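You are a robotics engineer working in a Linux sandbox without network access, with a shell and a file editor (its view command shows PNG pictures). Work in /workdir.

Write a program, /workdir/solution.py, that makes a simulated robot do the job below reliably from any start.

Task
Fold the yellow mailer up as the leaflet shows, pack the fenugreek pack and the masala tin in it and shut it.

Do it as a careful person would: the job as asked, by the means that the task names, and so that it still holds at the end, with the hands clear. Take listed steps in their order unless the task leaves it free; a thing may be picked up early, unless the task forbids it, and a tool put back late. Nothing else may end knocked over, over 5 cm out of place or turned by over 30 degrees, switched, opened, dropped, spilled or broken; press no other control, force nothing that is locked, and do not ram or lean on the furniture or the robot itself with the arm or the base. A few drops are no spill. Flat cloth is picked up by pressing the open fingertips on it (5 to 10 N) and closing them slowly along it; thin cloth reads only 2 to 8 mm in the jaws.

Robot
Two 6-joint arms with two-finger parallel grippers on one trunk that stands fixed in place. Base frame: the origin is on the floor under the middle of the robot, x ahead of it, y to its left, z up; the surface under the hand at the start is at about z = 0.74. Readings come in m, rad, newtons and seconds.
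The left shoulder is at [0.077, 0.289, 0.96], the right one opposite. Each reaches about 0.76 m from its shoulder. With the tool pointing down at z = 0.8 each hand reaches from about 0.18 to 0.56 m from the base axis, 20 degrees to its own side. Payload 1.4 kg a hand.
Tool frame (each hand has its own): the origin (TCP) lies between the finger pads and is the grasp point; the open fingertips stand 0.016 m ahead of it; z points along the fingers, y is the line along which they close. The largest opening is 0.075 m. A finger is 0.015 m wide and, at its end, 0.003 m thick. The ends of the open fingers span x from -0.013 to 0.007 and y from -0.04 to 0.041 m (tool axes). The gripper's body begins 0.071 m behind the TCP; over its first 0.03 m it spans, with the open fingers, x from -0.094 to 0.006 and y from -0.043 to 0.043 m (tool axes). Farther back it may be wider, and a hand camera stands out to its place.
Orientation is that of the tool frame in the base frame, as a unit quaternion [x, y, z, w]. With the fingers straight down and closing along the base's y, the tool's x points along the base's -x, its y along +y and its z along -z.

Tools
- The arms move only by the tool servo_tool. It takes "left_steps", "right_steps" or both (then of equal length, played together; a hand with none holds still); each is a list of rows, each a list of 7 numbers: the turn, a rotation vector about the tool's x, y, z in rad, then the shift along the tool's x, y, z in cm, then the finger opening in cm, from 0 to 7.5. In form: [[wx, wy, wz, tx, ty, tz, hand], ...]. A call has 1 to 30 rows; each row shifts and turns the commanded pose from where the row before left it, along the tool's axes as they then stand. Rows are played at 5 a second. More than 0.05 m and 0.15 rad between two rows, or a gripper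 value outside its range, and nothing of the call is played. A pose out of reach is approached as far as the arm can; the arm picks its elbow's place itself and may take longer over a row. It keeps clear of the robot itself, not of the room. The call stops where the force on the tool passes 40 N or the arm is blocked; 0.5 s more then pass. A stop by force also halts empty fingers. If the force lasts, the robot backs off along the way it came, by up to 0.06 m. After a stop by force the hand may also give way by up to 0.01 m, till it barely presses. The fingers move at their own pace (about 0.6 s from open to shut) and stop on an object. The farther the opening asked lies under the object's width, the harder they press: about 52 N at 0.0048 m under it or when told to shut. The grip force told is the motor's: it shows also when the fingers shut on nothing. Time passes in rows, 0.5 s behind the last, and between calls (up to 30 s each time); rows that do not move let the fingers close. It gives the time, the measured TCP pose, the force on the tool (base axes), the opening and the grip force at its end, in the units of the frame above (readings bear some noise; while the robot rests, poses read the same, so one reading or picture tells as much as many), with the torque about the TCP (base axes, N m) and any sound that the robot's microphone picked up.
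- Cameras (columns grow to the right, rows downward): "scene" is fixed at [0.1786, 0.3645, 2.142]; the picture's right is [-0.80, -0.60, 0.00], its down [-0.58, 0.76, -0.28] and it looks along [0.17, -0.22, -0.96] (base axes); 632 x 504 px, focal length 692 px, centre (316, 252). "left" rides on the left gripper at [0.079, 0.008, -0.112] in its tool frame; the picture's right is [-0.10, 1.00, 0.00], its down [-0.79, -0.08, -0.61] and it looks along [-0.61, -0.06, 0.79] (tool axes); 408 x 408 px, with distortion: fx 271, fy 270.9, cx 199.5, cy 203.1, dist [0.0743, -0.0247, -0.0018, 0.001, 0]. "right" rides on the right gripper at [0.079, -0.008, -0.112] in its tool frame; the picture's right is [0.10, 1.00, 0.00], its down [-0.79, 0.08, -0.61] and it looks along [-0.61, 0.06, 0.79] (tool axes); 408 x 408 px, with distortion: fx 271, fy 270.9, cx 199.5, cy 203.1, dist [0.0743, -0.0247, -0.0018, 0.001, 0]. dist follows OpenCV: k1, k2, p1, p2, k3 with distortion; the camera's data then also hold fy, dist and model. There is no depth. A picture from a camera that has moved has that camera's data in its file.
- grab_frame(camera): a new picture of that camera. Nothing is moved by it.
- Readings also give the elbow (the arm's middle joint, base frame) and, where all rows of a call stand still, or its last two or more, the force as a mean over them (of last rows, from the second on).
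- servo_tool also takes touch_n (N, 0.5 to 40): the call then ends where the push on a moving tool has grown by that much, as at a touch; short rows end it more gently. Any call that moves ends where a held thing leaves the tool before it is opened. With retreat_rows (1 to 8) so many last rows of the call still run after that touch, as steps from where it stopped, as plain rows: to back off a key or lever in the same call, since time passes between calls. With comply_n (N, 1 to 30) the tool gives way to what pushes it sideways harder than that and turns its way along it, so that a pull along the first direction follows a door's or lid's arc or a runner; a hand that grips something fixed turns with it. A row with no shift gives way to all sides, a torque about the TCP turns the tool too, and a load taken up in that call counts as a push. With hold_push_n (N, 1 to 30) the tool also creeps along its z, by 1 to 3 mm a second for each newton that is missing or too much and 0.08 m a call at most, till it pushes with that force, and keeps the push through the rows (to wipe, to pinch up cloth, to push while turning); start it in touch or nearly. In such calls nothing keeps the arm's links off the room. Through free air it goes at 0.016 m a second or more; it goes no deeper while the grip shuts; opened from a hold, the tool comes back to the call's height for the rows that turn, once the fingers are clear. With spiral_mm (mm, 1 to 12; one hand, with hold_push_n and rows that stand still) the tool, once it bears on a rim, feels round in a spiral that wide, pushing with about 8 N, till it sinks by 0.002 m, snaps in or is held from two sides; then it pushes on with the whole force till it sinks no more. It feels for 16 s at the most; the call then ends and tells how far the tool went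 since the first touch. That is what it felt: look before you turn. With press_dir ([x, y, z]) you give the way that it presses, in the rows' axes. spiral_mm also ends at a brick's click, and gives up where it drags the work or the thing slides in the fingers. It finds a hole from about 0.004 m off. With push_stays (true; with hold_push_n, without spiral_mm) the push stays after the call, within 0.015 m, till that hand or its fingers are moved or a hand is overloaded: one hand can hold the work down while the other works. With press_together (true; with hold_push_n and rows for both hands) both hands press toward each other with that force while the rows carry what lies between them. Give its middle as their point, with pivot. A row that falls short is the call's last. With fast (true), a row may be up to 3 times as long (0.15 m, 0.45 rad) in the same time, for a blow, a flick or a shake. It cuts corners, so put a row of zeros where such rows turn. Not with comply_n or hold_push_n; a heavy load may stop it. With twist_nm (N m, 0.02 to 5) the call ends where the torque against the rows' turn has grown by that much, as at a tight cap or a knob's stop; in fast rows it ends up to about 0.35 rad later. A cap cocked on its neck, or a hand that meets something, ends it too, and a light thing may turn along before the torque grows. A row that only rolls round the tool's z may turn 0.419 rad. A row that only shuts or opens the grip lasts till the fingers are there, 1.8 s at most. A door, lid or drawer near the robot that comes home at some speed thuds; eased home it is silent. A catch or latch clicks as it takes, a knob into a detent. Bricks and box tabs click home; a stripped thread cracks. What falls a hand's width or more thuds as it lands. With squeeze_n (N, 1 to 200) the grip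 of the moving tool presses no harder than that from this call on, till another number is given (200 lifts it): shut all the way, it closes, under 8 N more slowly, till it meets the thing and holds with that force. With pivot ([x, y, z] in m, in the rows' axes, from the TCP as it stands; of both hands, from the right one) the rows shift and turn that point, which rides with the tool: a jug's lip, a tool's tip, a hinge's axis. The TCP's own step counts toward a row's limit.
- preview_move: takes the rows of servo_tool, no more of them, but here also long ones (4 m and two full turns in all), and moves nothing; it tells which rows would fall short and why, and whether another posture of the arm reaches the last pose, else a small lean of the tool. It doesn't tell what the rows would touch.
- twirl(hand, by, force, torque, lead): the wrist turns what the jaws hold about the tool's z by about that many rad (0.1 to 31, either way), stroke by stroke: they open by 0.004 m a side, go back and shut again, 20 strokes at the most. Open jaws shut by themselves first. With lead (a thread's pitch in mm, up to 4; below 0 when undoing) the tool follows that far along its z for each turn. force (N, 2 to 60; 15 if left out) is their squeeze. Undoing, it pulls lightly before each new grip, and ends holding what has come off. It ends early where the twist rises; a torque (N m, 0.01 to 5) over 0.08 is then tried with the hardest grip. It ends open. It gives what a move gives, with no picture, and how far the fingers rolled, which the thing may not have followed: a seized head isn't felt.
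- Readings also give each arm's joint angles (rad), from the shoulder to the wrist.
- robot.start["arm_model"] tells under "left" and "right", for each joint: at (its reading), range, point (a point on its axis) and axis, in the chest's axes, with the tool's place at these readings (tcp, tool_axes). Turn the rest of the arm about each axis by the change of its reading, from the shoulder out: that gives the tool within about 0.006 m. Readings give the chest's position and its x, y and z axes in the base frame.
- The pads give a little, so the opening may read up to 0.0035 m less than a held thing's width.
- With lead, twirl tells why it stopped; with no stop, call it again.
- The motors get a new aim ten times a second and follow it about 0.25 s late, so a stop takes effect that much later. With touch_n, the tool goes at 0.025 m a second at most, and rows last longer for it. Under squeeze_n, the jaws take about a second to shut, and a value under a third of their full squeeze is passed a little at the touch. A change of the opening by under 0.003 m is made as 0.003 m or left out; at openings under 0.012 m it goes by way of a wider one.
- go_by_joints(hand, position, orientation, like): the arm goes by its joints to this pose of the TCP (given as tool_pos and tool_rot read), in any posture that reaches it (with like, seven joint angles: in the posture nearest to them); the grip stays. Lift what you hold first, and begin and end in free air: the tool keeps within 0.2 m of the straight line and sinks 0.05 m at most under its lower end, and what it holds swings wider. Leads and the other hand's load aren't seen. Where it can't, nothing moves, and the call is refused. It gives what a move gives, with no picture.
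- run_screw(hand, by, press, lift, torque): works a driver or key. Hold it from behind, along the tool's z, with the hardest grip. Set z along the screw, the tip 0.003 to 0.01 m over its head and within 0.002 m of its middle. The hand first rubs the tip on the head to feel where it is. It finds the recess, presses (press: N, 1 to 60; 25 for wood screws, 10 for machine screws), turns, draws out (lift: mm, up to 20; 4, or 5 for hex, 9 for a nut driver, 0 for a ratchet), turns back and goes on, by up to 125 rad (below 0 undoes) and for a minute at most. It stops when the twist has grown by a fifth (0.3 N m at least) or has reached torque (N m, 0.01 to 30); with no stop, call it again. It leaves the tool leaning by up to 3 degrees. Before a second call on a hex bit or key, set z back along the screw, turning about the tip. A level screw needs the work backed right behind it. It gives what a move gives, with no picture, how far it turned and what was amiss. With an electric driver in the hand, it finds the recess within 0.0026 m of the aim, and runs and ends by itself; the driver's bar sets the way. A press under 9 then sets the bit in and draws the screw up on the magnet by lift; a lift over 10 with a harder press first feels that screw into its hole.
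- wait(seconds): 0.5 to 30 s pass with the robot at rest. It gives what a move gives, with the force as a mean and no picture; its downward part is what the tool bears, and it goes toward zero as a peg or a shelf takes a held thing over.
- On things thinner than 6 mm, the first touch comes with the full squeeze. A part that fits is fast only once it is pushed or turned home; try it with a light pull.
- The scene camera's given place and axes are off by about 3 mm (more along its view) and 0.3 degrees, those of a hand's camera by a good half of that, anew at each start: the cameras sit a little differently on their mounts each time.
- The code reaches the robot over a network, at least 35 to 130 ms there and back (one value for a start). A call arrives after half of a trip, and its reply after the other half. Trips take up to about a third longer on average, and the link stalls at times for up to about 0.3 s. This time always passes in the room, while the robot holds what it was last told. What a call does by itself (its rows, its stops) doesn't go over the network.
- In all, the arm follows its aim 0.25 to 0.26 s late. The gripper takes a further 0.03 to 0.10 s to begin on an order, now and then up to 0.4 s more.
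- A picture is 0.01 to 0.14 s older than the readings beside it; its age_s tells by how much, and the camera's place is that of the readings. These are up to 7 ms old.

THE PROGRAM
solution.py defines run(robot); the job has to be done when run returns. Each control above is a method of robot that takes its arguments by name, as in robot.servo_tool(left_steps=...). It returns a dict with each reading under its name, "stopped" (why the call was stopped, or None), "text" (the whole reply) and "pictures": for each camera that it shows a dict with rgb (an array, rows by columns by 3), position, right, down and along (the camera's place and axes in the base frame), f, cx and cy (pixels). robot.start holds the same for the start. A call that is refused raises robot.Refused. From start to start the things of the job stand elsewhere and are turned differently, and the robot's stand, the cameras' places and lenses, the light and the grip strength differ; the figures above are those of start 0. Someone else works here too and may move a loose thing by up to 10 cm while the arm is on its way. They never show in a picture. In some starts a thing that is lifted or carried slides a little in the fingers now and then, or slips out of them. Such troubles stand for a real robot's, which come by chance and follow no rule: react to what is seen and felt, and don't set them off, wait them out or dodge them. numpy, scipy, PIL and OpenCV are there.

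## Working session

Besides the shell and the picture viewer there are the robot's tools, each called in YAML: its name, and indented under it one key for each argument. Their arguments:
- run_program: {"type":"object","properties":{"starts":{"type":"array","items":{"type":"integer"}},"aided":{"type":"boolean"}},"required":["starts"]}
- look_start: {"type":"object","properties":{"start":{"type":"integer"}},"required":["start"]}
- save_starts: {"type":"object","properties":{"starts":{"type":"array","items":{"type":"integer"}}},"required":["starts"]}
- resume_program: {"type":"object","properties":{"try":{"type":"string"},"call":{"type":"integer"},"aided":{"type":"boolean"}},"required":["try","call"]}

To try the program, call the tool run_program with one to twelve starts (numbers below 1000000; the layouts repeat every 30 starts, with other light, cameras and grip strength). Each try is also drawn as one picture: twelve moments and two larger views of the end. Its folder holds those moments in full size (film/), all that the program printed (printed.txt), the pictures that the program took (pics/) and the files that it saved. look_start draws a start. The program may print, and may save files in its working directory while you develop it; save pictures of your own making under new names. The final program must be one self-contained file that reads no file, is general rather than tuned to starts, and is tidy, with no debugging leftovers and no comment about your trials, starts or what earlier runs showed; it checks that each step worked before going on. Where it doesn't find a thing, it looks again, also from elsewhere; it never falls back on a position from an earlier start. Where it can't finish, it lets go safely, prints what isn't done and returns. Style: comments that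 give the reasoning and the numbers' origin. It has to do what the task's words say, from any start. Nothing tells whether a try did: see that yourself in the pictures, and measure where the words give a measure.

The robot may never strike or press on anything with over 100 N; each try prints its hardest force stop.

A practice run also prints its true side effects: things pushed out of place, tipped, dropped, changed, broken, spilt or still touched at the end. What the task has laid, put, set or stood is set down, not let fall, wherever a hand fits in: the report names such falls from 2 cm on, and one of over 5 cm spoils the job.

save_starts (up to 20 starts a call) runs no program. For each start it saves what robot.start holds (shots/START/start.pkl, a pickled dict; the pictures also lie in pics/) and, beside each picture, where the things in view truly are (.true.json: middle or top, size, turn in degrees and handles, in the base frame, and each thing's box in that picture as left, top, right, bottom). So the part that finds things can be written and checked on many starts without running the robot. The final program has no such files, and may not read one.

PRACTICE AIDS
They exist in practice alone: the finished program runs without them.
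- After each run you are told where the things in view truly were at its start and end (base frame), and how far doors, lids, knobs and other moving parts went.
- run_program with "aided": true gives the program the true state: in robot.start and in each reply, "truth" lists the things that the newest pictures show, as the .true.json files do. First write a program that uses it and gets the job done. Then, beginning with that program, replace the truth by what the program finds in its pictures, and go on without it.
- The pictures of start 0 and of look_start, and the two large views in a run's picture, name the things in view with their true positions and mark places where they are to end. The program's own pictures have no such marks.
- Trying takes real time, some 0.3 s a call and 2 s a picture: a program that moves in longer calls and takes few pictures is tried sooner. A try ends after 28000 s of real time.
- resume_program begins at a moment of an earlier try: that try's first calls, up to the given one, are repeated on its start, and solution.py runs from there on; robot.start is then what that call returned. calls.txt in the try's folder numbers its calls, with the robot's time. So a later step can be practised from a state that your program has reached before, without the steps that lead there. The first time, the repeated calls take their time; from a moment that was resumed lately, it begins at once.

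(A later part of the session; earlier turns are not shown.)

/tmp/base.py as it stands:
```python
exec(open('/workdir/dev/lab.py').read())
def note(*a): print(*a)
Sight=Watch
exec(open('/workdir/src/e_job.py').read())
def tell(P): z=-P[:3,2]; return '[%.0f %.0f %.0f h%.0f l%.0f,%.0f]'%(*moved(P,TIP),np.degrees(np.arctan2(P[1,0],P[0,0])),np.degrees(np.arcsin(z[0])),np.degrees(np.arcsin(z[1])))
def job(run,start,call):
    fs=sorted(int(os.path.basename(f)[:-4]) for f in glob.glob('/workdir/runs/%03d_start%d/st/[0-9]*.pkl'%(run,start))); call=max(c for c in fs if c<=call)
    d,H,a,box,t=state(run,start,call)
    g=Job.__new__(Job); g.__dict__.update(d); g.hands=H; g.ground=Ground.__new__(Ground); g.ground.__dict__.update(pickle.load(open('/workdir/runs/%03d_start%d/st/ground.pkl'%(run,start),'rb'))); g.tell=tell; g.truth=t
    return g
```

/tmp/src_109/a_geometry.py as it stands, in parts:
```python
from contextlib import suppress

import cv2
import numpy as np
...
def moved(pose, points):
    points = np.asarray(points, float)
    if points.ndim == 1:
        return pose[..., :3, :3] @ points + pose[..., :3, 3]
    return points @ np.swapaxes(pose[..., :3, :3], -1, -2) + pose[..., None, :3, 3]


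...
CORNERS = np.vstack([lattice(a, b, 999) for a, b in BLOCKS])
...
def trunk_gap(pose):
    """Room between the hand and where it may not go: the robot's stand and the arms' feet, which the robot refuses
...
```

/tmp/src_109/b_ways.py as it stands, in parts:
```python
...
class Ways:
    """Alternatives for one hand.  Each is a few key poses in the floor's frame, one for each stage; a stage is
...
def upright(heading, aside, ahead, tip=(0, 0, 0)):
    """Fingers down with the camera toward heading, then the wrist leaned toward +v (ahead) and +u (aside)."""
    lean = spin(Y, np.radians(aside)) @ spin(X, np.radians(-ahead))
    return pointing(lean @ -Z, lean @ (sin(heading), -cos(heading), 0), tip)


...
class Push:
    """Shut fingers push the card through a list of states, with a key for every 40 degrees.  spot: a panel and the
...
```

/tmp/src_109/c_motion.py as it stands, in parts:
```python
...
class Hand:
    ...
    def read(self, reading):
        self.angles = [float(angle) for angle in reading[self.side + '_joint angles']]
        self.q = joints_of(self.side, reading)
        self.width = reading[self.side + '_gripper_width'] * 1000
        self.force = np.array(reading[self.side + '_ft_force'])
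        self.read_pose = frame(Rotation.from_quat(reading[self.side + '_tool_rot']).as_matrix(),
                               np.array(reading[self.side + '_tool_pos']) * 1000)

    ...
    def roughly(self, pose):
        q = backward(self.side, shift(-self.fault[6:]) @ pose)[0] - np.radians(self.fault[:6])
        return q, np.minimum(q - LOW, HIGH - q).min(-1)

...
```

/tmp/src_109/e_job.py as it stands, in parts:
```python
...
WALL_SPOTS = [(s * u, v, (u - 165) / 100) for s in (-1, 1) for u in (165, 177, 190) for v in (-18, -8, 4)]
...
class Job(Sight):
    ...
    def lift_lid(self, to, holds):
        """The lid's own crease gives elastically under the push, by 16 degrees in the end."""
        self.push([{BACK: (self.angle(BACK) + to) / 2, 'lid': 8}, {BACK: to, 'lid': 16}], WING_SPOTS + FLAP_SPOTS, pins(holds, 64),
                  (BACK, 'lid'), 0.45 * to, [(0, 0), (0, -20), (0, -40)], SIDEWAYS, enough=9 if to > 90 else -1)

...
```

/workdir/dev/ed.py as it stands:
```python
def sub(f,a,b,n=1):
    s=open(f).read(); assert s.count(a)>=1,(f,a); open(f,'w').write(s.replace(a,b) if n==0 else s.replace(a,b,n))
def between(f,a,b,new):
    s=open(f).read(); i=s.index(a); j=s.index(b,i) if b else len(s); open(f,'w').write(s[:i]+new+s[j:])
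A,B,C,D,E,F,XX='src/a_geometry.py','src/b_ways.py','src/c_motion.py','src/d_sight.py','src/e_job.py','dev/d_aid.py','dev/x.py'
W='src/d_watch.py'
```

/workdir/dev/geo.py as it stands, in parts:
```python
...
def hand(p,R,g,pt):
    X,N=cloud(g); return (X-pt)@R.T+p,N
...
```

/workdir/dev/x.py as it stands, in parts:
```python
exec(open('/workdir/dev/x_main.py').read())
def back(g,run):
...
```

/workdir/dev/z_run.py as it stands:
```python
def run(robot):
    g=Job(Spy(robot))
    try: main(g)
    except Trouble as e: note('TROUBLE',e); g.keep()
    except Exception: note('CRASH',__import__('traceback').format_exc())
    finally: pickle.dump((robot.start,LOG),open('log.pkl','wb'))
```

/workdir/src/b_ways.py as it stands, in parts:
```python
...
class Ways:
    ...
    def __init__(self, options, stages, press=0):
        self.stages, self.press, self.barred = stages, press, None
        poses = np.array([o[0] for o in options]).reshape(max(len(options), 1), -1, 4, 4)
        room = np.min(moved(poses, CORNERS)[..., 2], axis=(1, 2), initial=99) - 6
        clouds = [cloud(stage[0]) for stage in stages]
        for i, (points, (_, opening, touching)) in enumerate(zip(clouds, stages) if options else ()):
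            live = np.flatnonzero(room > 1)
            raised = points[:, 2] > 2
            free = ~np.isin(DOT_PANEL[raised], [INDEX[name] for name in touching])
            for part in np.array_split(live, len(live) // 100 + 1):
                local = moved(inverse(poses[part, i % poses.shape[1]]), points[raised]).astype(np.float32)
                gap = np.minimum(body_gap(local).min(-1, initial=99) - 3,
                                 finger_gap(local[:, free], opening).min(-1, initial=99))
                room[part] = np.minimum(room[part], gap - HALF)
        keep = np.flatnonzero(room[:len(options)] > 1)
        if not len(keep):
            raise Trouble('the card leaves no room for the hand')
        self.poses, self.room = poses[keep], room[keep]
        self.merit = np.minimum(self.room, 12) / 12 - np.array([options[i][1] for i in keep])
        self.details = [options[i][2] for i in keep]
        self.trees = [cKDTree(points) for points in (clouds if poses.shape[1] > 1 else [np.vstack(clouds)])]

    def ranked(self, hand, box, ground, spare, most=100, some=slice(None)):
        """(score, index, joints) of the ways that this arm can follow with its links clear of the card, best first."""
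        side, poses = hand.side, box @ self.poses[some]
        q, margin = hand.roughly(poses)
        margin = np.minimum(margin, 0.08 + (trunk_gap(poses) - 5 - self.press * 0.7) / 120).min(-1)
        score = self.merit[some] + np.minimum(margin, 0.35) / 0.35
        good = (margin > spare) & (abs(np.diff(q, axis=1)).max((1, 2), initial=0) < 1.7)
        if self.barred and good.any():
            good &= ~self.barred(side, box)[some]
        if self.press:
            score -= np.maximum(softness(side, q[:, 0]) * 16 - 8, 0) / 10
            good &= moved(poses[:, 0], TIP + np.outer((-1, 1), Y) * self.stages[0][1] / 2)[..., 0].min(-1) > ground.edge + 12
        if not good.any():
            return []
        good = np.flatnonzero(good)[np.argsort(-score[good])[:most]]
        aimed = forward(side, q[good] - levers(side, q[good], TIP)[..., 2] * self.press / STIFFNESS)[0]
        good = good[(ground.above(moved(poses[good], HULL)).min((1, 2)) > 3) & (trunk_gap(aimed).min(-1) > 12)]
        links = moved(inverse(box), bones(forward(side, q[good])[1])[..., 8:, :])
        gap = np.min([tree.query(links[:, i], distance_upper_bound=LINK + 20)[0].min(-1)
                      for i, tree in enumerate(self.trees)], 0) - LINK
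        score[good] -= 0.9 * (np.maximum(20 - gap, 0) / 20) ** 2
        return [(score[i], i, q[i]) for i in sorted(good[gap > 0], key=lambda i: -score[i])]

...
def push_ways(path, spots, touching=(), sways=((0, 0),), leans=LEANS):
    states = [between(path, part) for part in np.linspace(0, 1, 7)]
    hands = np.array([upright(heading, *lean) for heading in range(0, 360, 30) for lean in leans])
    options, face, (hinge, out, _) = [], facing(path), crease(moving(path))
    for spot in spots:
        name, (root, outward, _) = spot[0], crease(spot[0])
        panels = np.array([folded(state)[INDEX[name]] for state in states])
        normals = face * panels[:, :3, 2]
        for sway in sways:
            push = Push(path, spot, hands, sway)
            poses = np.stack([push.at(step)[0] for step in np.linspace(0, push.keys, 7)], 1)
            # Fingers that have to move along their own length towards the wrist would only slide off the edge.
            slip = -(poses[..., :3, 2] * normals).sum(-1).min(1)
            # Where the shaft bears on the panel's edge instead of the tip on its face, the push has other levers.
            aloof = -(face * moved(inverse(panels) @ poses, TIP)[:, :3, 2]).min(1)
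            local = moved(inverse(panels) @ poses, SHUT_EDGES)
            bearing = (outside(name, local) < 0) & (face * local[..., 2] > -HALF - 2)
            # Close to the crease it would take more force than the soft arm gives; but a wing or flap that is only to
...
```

View /workdir/runs/109_start85/film.png

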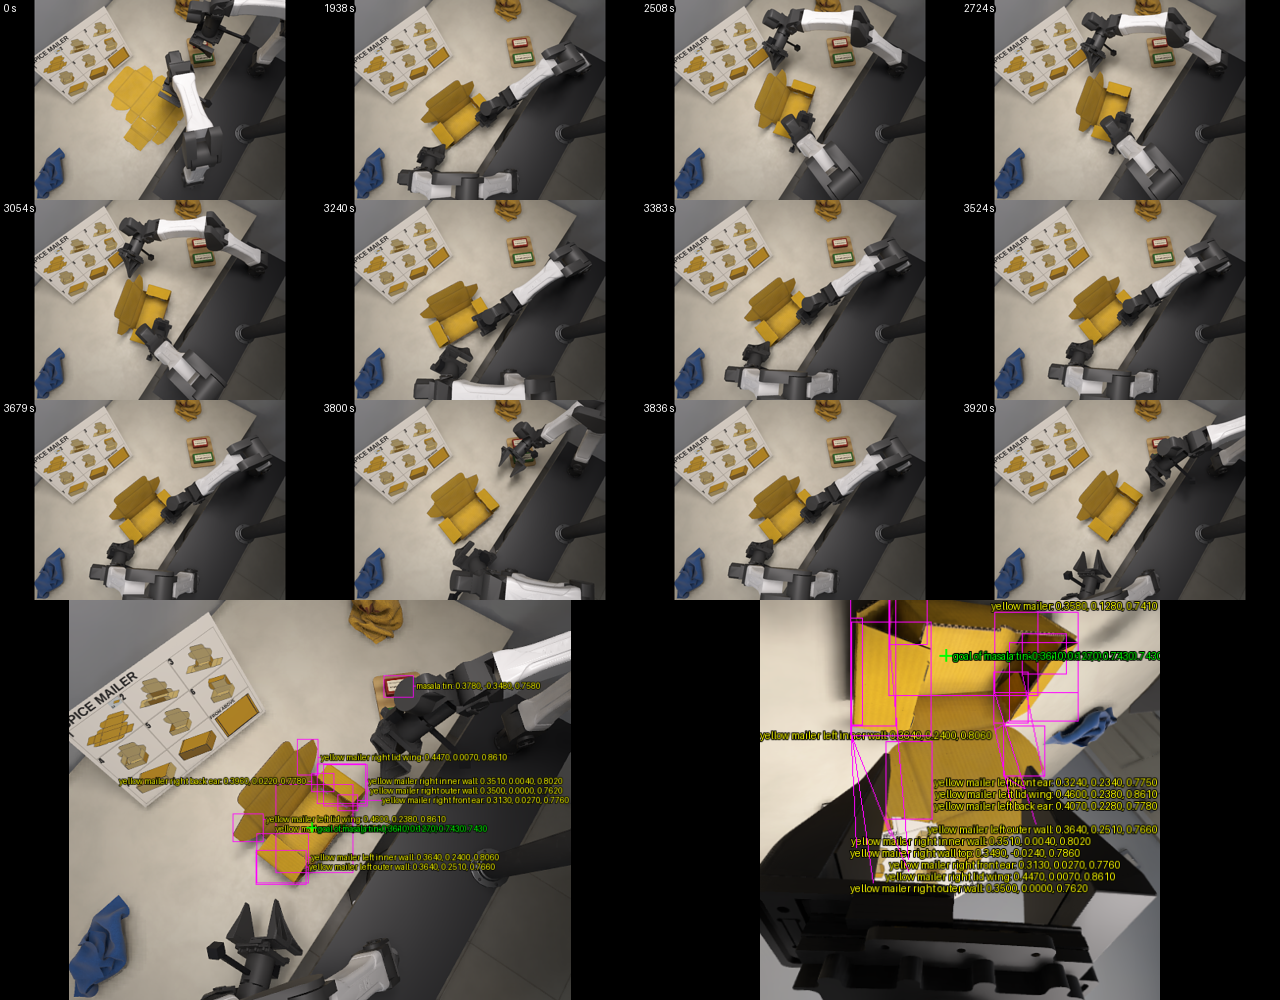

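```bash
cd /workdir; cat > /tmp/t2.py <<'EOF'
exec(open('/tmp/base.py').read())
import resource,cProfile,pstats,tracemalloc
g=job(109,86,89); g.used=[]
class Stop(Exception): pass
def drag(*a): print('drag',a[0]); raise Stop
def brace(*a): raise Stop
g.drag=drag; g.brace=brace; g.make_way=brace
rss=lambda: resource.getrusage(0).ru_maxrss//1000
print('base',rss())
oi=Ways.__init__
def ni(s,o,*a): r=rss(); oi(s,o,*a); print('ways',len(o),len(s.poses),r,rss())
Ways.__init__=ni
def go():
    try: g.lift_lid(136,WALL_SPOTS)
    except Stop: pass
cProfile.run('go()','/tmp/prof'); print(rss())
pstats.Stats('/tmp/prof').sort_stats('cumtime').print_stats(22)
EOF
timeout 300 python3 /tmp/t2.py | cut -c1-140 | grep -v "^$"; grep -n "def moved" -A12 src/a_geometry.py; grep -n "def body_gap" -B14 -A32 src/a_geometry.py
```

```text
base 101
ways 40320 15232 448 830
ways 5616 288 830 830
ways 126 88 945 945
drag [ 360.  160. -125.]
945
Tue Dec 29 21:55:58 2026    /tmp/prof
         11755858 function calls (11755855 primitive calls) in 48.895 seconds
   Ordered by: cumulative time
   List reduced from 257 to 22 due to restriction <22>
   ncalls  tottime  percall  cumtime  percall filename:lineno(function)
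        1    0.000    0.000   48.895   48.895 {built-in method builtins.exec}
        1    0.000    0.000   48.895   48.895 <string>:1(<module>)
        1    0.003    0.003   48.895   48.895 /tmp/t2.py:13(go)
        1    0.000    0.000   48.891   48.891 <string>:578(lift_lid)
        1    0.005    0.005   48.891   48.891 <string>:314(push)
        1    0.001    0.001   37.007   37.007 <string>:94(plan)
       31    0.031    0.001   35.594    1.148 <string>:681(choose)
        1    0.017    0.017   35.457   35.457 <string>:126(better_place)
      493    0.684    0.001   30.744    0.062 <string>:336(ranked)
      860    8.056    0.009   24.847    0.029 <string>:201(trunk_gap)
    75575   12.642    0.000   12.642    0.000 {method 'reduce' of 'numpy.ufunc' objects}
        1    0.611    0.611   11.441   11.441 <string>:512(push_ways)
    18179    7.276    0.000    7.304    0.000 <string>:62(moved)
     3285    1.010    0.000    5.969    0.002 <string>:667(arms_gap)
        3    0.000    0.000    4.844    1.615 /tmp/t2.py:11(ni)
        3    0.473    0.158    4.844    1.615 <string>:314(__init__)
     1564    1.266    0.001    4.051    0.003 <string>:260(outside)
      493    0.679    0.001    4.040    0.008 <string>:742(roughly)
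    57604    1.095    0.000    3.301    0.000 <string>:43(spin)
      493    1.664    0.003    2.982    0.006 <string>:111(backward)
     2938    0.003    0.000    2.903    0.001 {method 'max' of 'numpy.ndarray' objects}
62:def moved(pose, points):
63-    points = np.asarray(points, float)
64-    if points.ndim == 1:
65-        return pose[..., :3, :3] @ points + pose[..., :3, 3]
66-    return points @ np.swapaxes(pose[..., :3, :3], -1, -2) + pose[..., None, :3, 3]
67-
68-
69-def inverse(pose):
70-    back = np.swapaxes(pose[..., :3, :3], -1, -2)
71-    return frame(back, -(back @ pose[..., :3, 3:])[..., 0])
72-
73-
74-def lying(x, y, yaw):
173-
174-
175-HULL = np.vstack([CORNERS, finger_points(50)[1::2]])
176-
177-
178-def finger_gap(points, opening):
179-    """Distance of points (tool axes) from the fingers, never overrated."""
180-    x, y, z = np.moveaxis(points, -1, 0)
181-    out = abs(y) - opening / 2
182-    edge, thick = np.interp(z, FINGER[:, 0], FINGER[:, 1]), np.interp(z, FINGER[:, 0], FINGER[:, 2])
183-    return np.maximum.reduce([z - FINGER[-1, 0], FINGER[0, 0] - z, x - FINGER_BACK, 0.75 * (edge - x),
184-                              -out, out - thick])
185-
186-
187:def body_gap(points):
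188-    x, y, z = np.moveaxis(points, -1, 0)
189-    return np.minimum.reduce([np.maximum(np.maximum(abs(x - c[0]) - h[0], abs(y - c[1]) - h[1]), abs(z - c[2]) - h[2])
190-                              for c, h in zip(BLOCKS.mean(1), (BLOCKS[:, 1] - BLOCKS[:, 0]) / 2)])
191-
192-
193-def bones(points):
194-    """Points along upper arm (6), forearm (6), wrist (3) and wrist motor (3)."""
195-    return BONES @ points
196-
197-
198-GUARDED = np.vstack([CORNERS, finger_points(75).reshape(2, len(FINGER), 4, 3)[:, (0, -1), 1::2].reshape(-1, 3)])
199-
200-
201-def trunk_gap(pose):
202-    """Room between the hand and where it may not go: the robot's stand and the arms' feet, which the robot refuses
203-    to come within 22 mm of, and the room's side walls."""
204-    x, y, z = np.moveaxis(moved(pose, GUARDED), -1, 0)
205-    stand = np.linalg.norm(np.maximum([x - 146, abs(y) - 426, z - 851], 0), axis=0)
206-    foot = np.linalg.norm([x - 60, abs(y) - 300, np.maximum(z - 980, 0)], axis=0) - 51
207-    return np.minimum.reduce([stand - 22, foot - 22, x - 40, y + 570, 720 - y]).min(-1)
208-
209-
210-# ---------------------------------------------------------------- the blank
211-def mirrored(half):
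212-    return half + [(-u, v) for u, v in half[::-1]]
213-
214-
215-def blank():
216-    """name: (parent, point on the crease, direction away from the crease, outline)."""
217-    panels = {'floor': (None, (0, 61.5), (0, -1), mirrored([(103.2, -61.5), (103.2, 61.5)])),
218-              'front wall': ('floor', (0, -61.5), (0, -1), mirrored([(100, -61.5), (100, -124.5)])),
219-              'back wall': ('floor', (0, 61.5), (0, 1), mirrored([(100, 61.5), (100, 125)])),
```

```bash
cd /workdir; cat > /tmp/e6.py <<'EOF'
exec(open('dev/ed.py').read())
sub(B,"room = np.min(moved(poses, CORNERS)[..., 2], axis=(1, 2), initial=99) - 6","room = np.min((poses[..., 2, :3] @ CORNERS.T).min(-1) + poses[..., 2, 3], axis=1, initial=99) - 6")
between(B,"        side, poses = hand.side, box @ self.poses[some]","        q, margin = hand.roughly(poses)\n",'''        side, some = hand.side, np.arange(len(self.poses))[some]
        for key in (-1, 0):
            some = some[hand.roughly(box @ self.poses[some, key])[1] > spare]
        some = some[trunk_gap(box @ self.poses[some, -1]) > 0]
        some = some[np.argsort(-self.merit[some])[:1500]]
        poses = box @ self.poses[some]
''')
sub(B,"        return [(score[i], i, q[i]) for i in","        return [(score[i], some[i], q[i]) for i in")
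sub(B,"""        for sway in sways:
            push = Push(path, spot, hands, sway)""","""        for sway, hands in product(sways, np.array_split(all_hands, 4)):
            push = Push(path, spot, hands, sway)""")
sub(B,"    hands = np.array([upright(heading, *lean) for heading in range(0, 360, 30) for lean in leans])","    all_hands = np.array([upright(heading, *lean) for heading in range(0, 360, 30) for lean in leans])")
sub(A,"from contextlib import suppress\n","from contextlib import suppress\nfrom itertools import product\n")
sub('dev/x_main.py',"    act(i)\n","    if g.robot.last['t']>2700: raise RuntimeError('too long')\n    act(i)\n")
EOF
python3 /tmp/e6.py; timeout 300 python3 /tmp/t2.py | cut -c1-140 | grep -v "^$" | head -20;  sed -n '/^-- left wing not folded 0/,$p' runs/109_start108/out.txt | grep -v "settle" | cut -c1-140 | tail -50;  sed -n '/^-- lid not shut 0/,$p' runs/109_start92/out.txt | grep -v "settle" | cut -c1-140
```

```text
base 102
ways 40320 15232 236 332
ways 5616 288 332 332
ways 126 88 332 332
drag [ 360.  160. -125.]
332
Tue Dec 29 21:56:54 2026    /tmp/prof
         14011220 function calls (14011217 primitive calls) in 22.079 seconds
   Ordered by: cumulative time
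   List reduced from 257 to 22 due to restriction <22>
   ncalls  tottime  percall  cumtime  percall filename:lineno(function)
        1    0.000    0.000   22.079   22.079 {built-in method builtins.exec}
        1    0.000    0.000   22.079   22.079 <string>:1(<module>)
        1    0.005    0.005   22.079   22.079 /tmp/t2.py:13(go)
        1    0.000    0.000   22.074   22.074 <string>:578(lift_lid)
        1    0.005    0.005   22.074   22.074 <string>:314(push)
        1    0.629    0.629   12.442   12.442 <string>:518(push_ways)
        1    0.000    0.000    9.175    9.175 <string>:94(plan)
        1    0.004    0.004    8.733    8.733 <string>:126(better_place)
       31    0.025    0.001    8.105    0.261 <string>:687(choose)
821 l 3 -13 106 F 0 -1 5 w32 B(5 -11 0) L=42 TF=146
822 l 3 -21 92 F -0 -1 5 w33 B(5 -11 0) L=54
823 l 3 -27 72 F -1 -1 6 w33 B(5 -11 0) L=69
824 l -2 -30 83 F 1 0 -0 w34 B(1 -13 0) L=64 TF=141
825 l -2 -34 84 F 0 -0 2 w34 B(0 -13 0) L=66 TF=138
826 l -5 -34 84 F 3 -4 6 w36 B(-2 -10 -2) TF=134
827 l -4 -35 85 F 3 -5 10 w40 B(-2 -10 -2) L=68 TF=126
828 l -5 -30 86 F 5 -7 13 w41 B(-3 -9 -2) tilt3 L=71
829 l -6 -34 81 F 4 -4 10 w47 B(-3 -4 -2) L=73 TF=111
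830 l -5 -36 75 F -0 -2 16 w47 B(-4 -3 -2) L=77 TF=108
831 l -3 -31 70 F 0 -3 18 w47 tilt6 L=86
832 l -0 -32 63 F -2 -4 19 w48 tilt7 B=7 BW=89 L=92 TF=105
833 wait tilt6 B=0
834 l -2 -50 82 F -0 1 -2 w43 B(-2 -8 -2) BW=91 L=79 TF=99
835 l 1 -54 174 F 1 0 -2 w43 B(-2 -8 -2)
839 == t=1644 [ 421.6  328.8 -135.5] q93  !LLW~72/89 !RLW~103/89 f m
-- left wing not folded 0
TROUBLE the card leaves no room for the hand
844 == t=1649 [ 421.4  328.6 -135.4] q95  !LLW~72/89 !RLW~103/89 f m
-- left wing not folded 1
TROUBLE the card leaves no room for the hand
849 == t=1655 [ 421.4  328.5 -135.4] q93  !LLW~72/89 !RLW~102/89 f m
-- left wing not folded 2
TROUBLE the card leaves no room for the hand
852 == t=1655 [ 421.4  328.8 -135.3] q94  !LLW~72/89 !RLW~102/89 f m
-- left wing not folded 3
TROUBLE the card leaves no room for the hand
855 == t=1655 [ 421.7  328.9 -135.3] q93  !LLW~72/89 !RLW~102/89 f m
-- left wing not folded 4
TROUBLE the card leaves no room for the hand
858 == t=1655 [ 421.7  328.9 -135.2] q94  !TF~90/99 !LLW~72/89 !RLW~102/89 f m
STAGE TROUBLE left wing not folded
861 == t=1655 [ 421.8  329.  -135.2] q93  !TF~89/99 !LLW~73/89 !RLW~101/89 f m
-- left wing not folded 0
TROUBLE the card leaves no room for the hand
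864 == t=1655 [ 421.9  328.9 -135.2] q94  !TF~89/99 !LLW~73/89 !RLW~101/89 f m
-- left wing not folded 1
TROUBLE the card leaves no room for the hand
867 == t=1655 [ 421.7  328.9 -135.2] q94  !TF~88/99 !LLW~73/89 !RLW~101/89 f m
-- left wing not folded 2
TROUBLE the card leaves no room for the hand
870 == t=1655 [ 421.8  328.9 -135.2] q94  !TF~88/99 !LLW~73/89 !RLW~101/89 f m
-- left wing not folded 3
TROUBLE the card leaves no room for the hand
873 == t=1655 [ 421.8  328.8 -135.2] q94  !TF~88/99 !LLW~73/89 !RLW~101/89 f m
-- left wing not folded 4
TROUBLE the card leaves no room for the hand
876 == t=1655 [ 421.9  328.9 -135.2] q94  !TF~88/99 !LLW~73/89 !RLW~101/89 f m
STAGE TROUBLE left wing not folded
879 == t=1655 [ 421.9  328.9 -135.2] q94  !TF~88/99 !LLW~73/89 !RLW~101/89 f m
-- lid not shut 0
plan 1.07 left room 16 [0 57 216 h-180 l-20,1]
710 l -1 55 215 F -1 1 2 w44 
712 l 2 47 204 F 0 1 3 w50 L=2 TF=59
713 l 0 44 184 F 3 4 4 w53 TF=84
714 l -1 43 178 F -0 -1 5 w50 TF=91
715 l 2 47 167 F -3 -4 2 w47 B(3 5 2) L=4 TF=105
716 l 2 50 155 F 1 0 3 w41 B(3 6 2) TF=124
717 !! ['stopped in row 4 (left hand): the held thing left the tool; the commanded pose is now the measured one']
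719 l 3 50 153 F -1 0 2 w33 B(3 6 2) TF=132
720 l 4 18 141 F 2 2 4 w33 B(3 6 2) BW=91 L=21 TF=134
721 l 8 11 136 F 0 4 10 w34 B(5 1 0) tilt2 RWT=96 RIW=85 L=25 TF=153
722 l 7 8 139 F -1 5 15 w34 B(4 -1 1) tilt4 RLW=50 TF=164
723 l 9 -6 137 F -4 2 26 w38 B(6 -19 1) tilt4 RLW=46 L=27 TF=172
724 l 10 -3 131 F -3 0 13 w37 B(6 -20 1) RLW=42 TF=160
725 l 16 -7 115 F -1 3 8 w35 B(6 -20 1) RLW=39 TF=151
726 l 18 -18 96 F -1 1 5 w36 B(9 -39 1) TF=146
727 l 17 -15 98 F -2 -1 10 w39 B(9 -39 1) RLW=53 L=20 TF=142
728 l 17 -13 100 F -2 -2 14 w41 B(9 -39 1) L=16 TF=140
729 l 17 -11 101 F -4 -4 18 w42 B(9 -39 1) L=14
730 l 14 -13 96 F -1 -1 25 w42 B(9 -39 1) RWT=94
731 l 11 -12 92 F 1 -2 27 w42 B(9 -39 1) tilt3 L=18
732 l 11 -8 90 F -2 -2 30 w42 B(8 -39 1) tilt7 B=7 L=24
733 wait B(8 -38 1) tilt7 BW=90
734 l 19 -20 104 F -1 2 4 w42 B(7 -47 -2) B=0 BW=91 L=12
735 l -5 -53 171 F 1 1 -4 w42 B(-7 -91 2) tilt3 L=4 TF=138
739 == t=1391 [307.2 121.5 -64. ] q85 L=12 TF=99 !RLW~107/54 f m
-- flap not bent 0
drag [307.2 121.5 -64. ] [400. 200. -85.]
743 look l [ 0.4  4.8 -0.6] q56 of 80
753 == t=1418 [394.6 191.4 -84.9] q91  !RLW~102/54 f m
plan -0.21 right room 2 [-66 -64 80 h-1 l-15,-3] [65 7 168 h90 l90,0]
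763 look r [ 2.8 -2.6  0.7] q58 of 95
764 r 69 8 168 F 3 -3 2 w45 tilt1 RLW=136 L=9
767 r 64 6 169 F 1 -1 -1 w2 RLW=88 TF=102
769 r 61 45 184 F 3 -3 4 w2 BW=87 RLW=73 L=-6 TF=98
771 r 63 62 210 F -0 -1 -0 w2 L=-9 TF=62
772 r 113 64 190 F -1 3 -1 w26 BW=89 RLW=65 L=-2 TF=79
773 l -67 -65 89 F 1 -0 -1 w44 LWT=95 LIW=85
778 == t=1484 [398.6 193.9 -83.9] q84  !RLW~88/65 f m
-- lid not shut 0
drag [398.6 193.9 -83.9] [420. 160. -55.]
783 l 43 -65 40 F -1 -0 2 w43 
785 l 47 -60 41 F -1 -0 -0 w2 
786 l 105 -14 41 F -4 -4 -0 w2 B(38 18 28)
787 l 52 -69 86 F -0 0 -1 w44 
793 == t=1516 [421.  158.5 -56.1] q84   f m
plan 1.48 left room 22 [0 53 198 h-178 l-20,4]
798 l -3 52 196 F -2 0 1 w57 
802 l -1 48 186 F 2 4 2 w54 TF=87
803 l -1 48 182 F 3 4 2 w54 TF=92
804 l -1 46 177 F -1 -1 2 w51 L=0 TF=96
805 l 0 43 167 F -3 -5 -1 w45 TF=108
806 l 1 45 156 F 2 2 2 w42 L=2 TF=125
807 l 0 48 150 F -3 -4 1 w32 TF=136
808 l -2 17 136 F 2 3 2 w33 B(-2 -7 0) BW=91 L=14 TF=144
809 l 3 3 127 F -1 1 9 w33 B(2 -24 -3) L=23 TF=164
810 !! ['stopped in row 2 (left hand): the held thing left the tool; the commanded pose is now the measured one']
812 l 2 8 131 F -0 1 1 w33 B(2 -24 -3) TF=169
813 l 6 -8 136 F -5 1 28 w43 B(5 -25 -2) tilt8 B=8 RWT=96 RLW=63 TF=172
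814 l 14 -3 129 F -0 4 12 w36 B(10 -35 -6) B=0
815 !! ['stopped in row 4 (left hand): the held thing left the tool; the commanded pose is now the measured one']
817 l 18 -7 119 F 1 1 1 w34 B(10 -35 -6) RLW=61 TF=160
818 l 13 -25 97 F -3 -3 10 w35 B(8 -54 0) L=20 TF=144
819 l 13 -21 100 F -5 -3 14 w38 B(8 -54 0) L=12 TF=139
820 l 12 -18 100 F -4 -3 17 w40 B(8 -54 0) tilt1 L=10 TF=136
821 l 14 -15 102 F -4 -2 18 w44 B(8 -54 0) tilt4 TF=131
822 l 11 -12 98 F 0 -0 24 w44 B(9 -53 0) tilt8 B=8 RWT=95 L=16
823 l 9 -8 91 F 1 -0 25 w44 B(9 -54 0) tilt15 B=15 L=24
824 l 8 -8 90 F 1 0 30 w44 B(9 -54 0) tilt15
825 wait B(9 -54 0) tilt15 BW=89
826 !! ['stopped in row 4 (left hand): the held thing left the tool; the commanded pose is now the measured one']
828 l 15 -13 107 F -0 -1 1 w44 B(8 -54 0) tilt2 B=0 L=9
TROUBLE the left arm was stopped: stopped in row 4 (left hand): the held thing left the tool; the commanded pose is now the measured one
829 l 2 -19 149 F -1 -1 -2 w64 B(8 -54 0) L=6 TF=94
834 == t=1586 [385.4 135.3 -59.3] q82 L=8  f m
-- right wing not folded 0
drag [385.4 135.3 -59.3] [ 400.  200. -105.]
848 == t=1619 [ 397.3  194.7 -104.9] q92   f m
drag [ 397.3  194.7 -104.9] [ 400.  200. -125.]
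851 look l [ 0.2 -0.1  0. ] NOFIT
855 l -19 -56 45 F 1 -2 9 w3 B(-1 6 2) FW=91
861 == t=1647 [ 406.8  195.3 -126.6] q91   f m
plan 0.10 right room 11 [-55 -63 79 h-2 l-30,-3] [137 28 123 h52 l40,-25]
872 look r [  7.1 -17.4  -2.1] q78 of 211
876 r 106 5 113 F 4 2 -0 w0 tilt2 RLW=81
877 r 91 5 114 F 5 2 1 w0 tilt2 RLW=97
878 r 77 14 118 F 5 1 -1 w0 tilt2 RLW=112
879 r 66 25 121 F 7 1 -0 w0 tilt2 RLW=132 L=6
880 r 57 41 122 F -1 -3 1 w0 tilt2 RLW=154 L=4
881 r 54 42 125 F -0 -2 -0 w0 tilt2 RLW=156
884 r 126 -23 141 F -4 -1 -0 w0 tilt2 RLW=90 L=7
891 == t=1702 [ 421.5  193.7 -124.5] q91   f m
-- lid not shut 0
plan 1.70 left room 29 [0 32 185 h0 l-0,-5]
895 l 0 31 184 F -1 0 1 w60 
896 l -1 29 179 F -2 4 1 w56 
897 l 0 29 177 F -2 4 2 w54 TF=96
898 l 0 31 172 F 2 -4 0 w51 L=9 TF=100
899 l 0 30 163 F 1 -5 -1 w48 TF=110
900 l 1 29 151 F -1 1 2 w41 L=12 TF=126
901 l 0 35 147 F 2 -5 0 w32 L=10 TF=137
902 l 4 5 131 F -1 4 1 w32 B(3 -8 -0) BW=91 L=21 TF=144
903 l 3 -12 114 F -0 1 3 w32 B(3 -8 -0) L=38 TF=146
904 l 3 -21 94 F -0 -1 5 w32 B(3 -8 -0) L=52
905 l 4 -29 72 F -0 -0 4 w32 B(3 -8 -0) L=71
906 l -5 -28 84 F 0 1 -0 w36 B(-5 -8 1) L=62 TF=139
907 !! ['stopped in row 4 (left hand): the held thing left the tool; the commanded pose is now the measured one']
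909 l -6 -25 91 F 0 -1 1 w34 B(-7 -5 -0) L=60
910 l -7 -28 86 F 0 0 2 w37 B(-7 2 -0) L=66 TF=127
911 l -7 -32 85 F -1 -4 8 w39 B(-7 1 -0) L=68 TF=124
912 l -7 -37 79 F -1 -4 6 w43 B(-7 -0 -0) L=73 TF=113
913 l -7 -35 83 F -1 -5 10 w43 B(-7 1 -0) L=72
914 l -6 -45 59 F -2 1 9 w43 B(-6 -2 -0) FW=90 L=92 TF=103
915 l -6 -45 58 F -2 0 14 w43 B(-6 -2 -0)
916 l -6 -45 57 F -2 2 20 w43 B(-6 -2 -0)
918 l 1 -55 79 F 0 -1 -1 w43 B(-6 -3 -0)
919 l 1 -55 174 F -1 -0 -1 w43 B(-6 -3 -0)
923 == t=1758 [ 422.9  200.2 -125.4] q94  !TF~88/103 !LLW~105/89 f m
DONE
```

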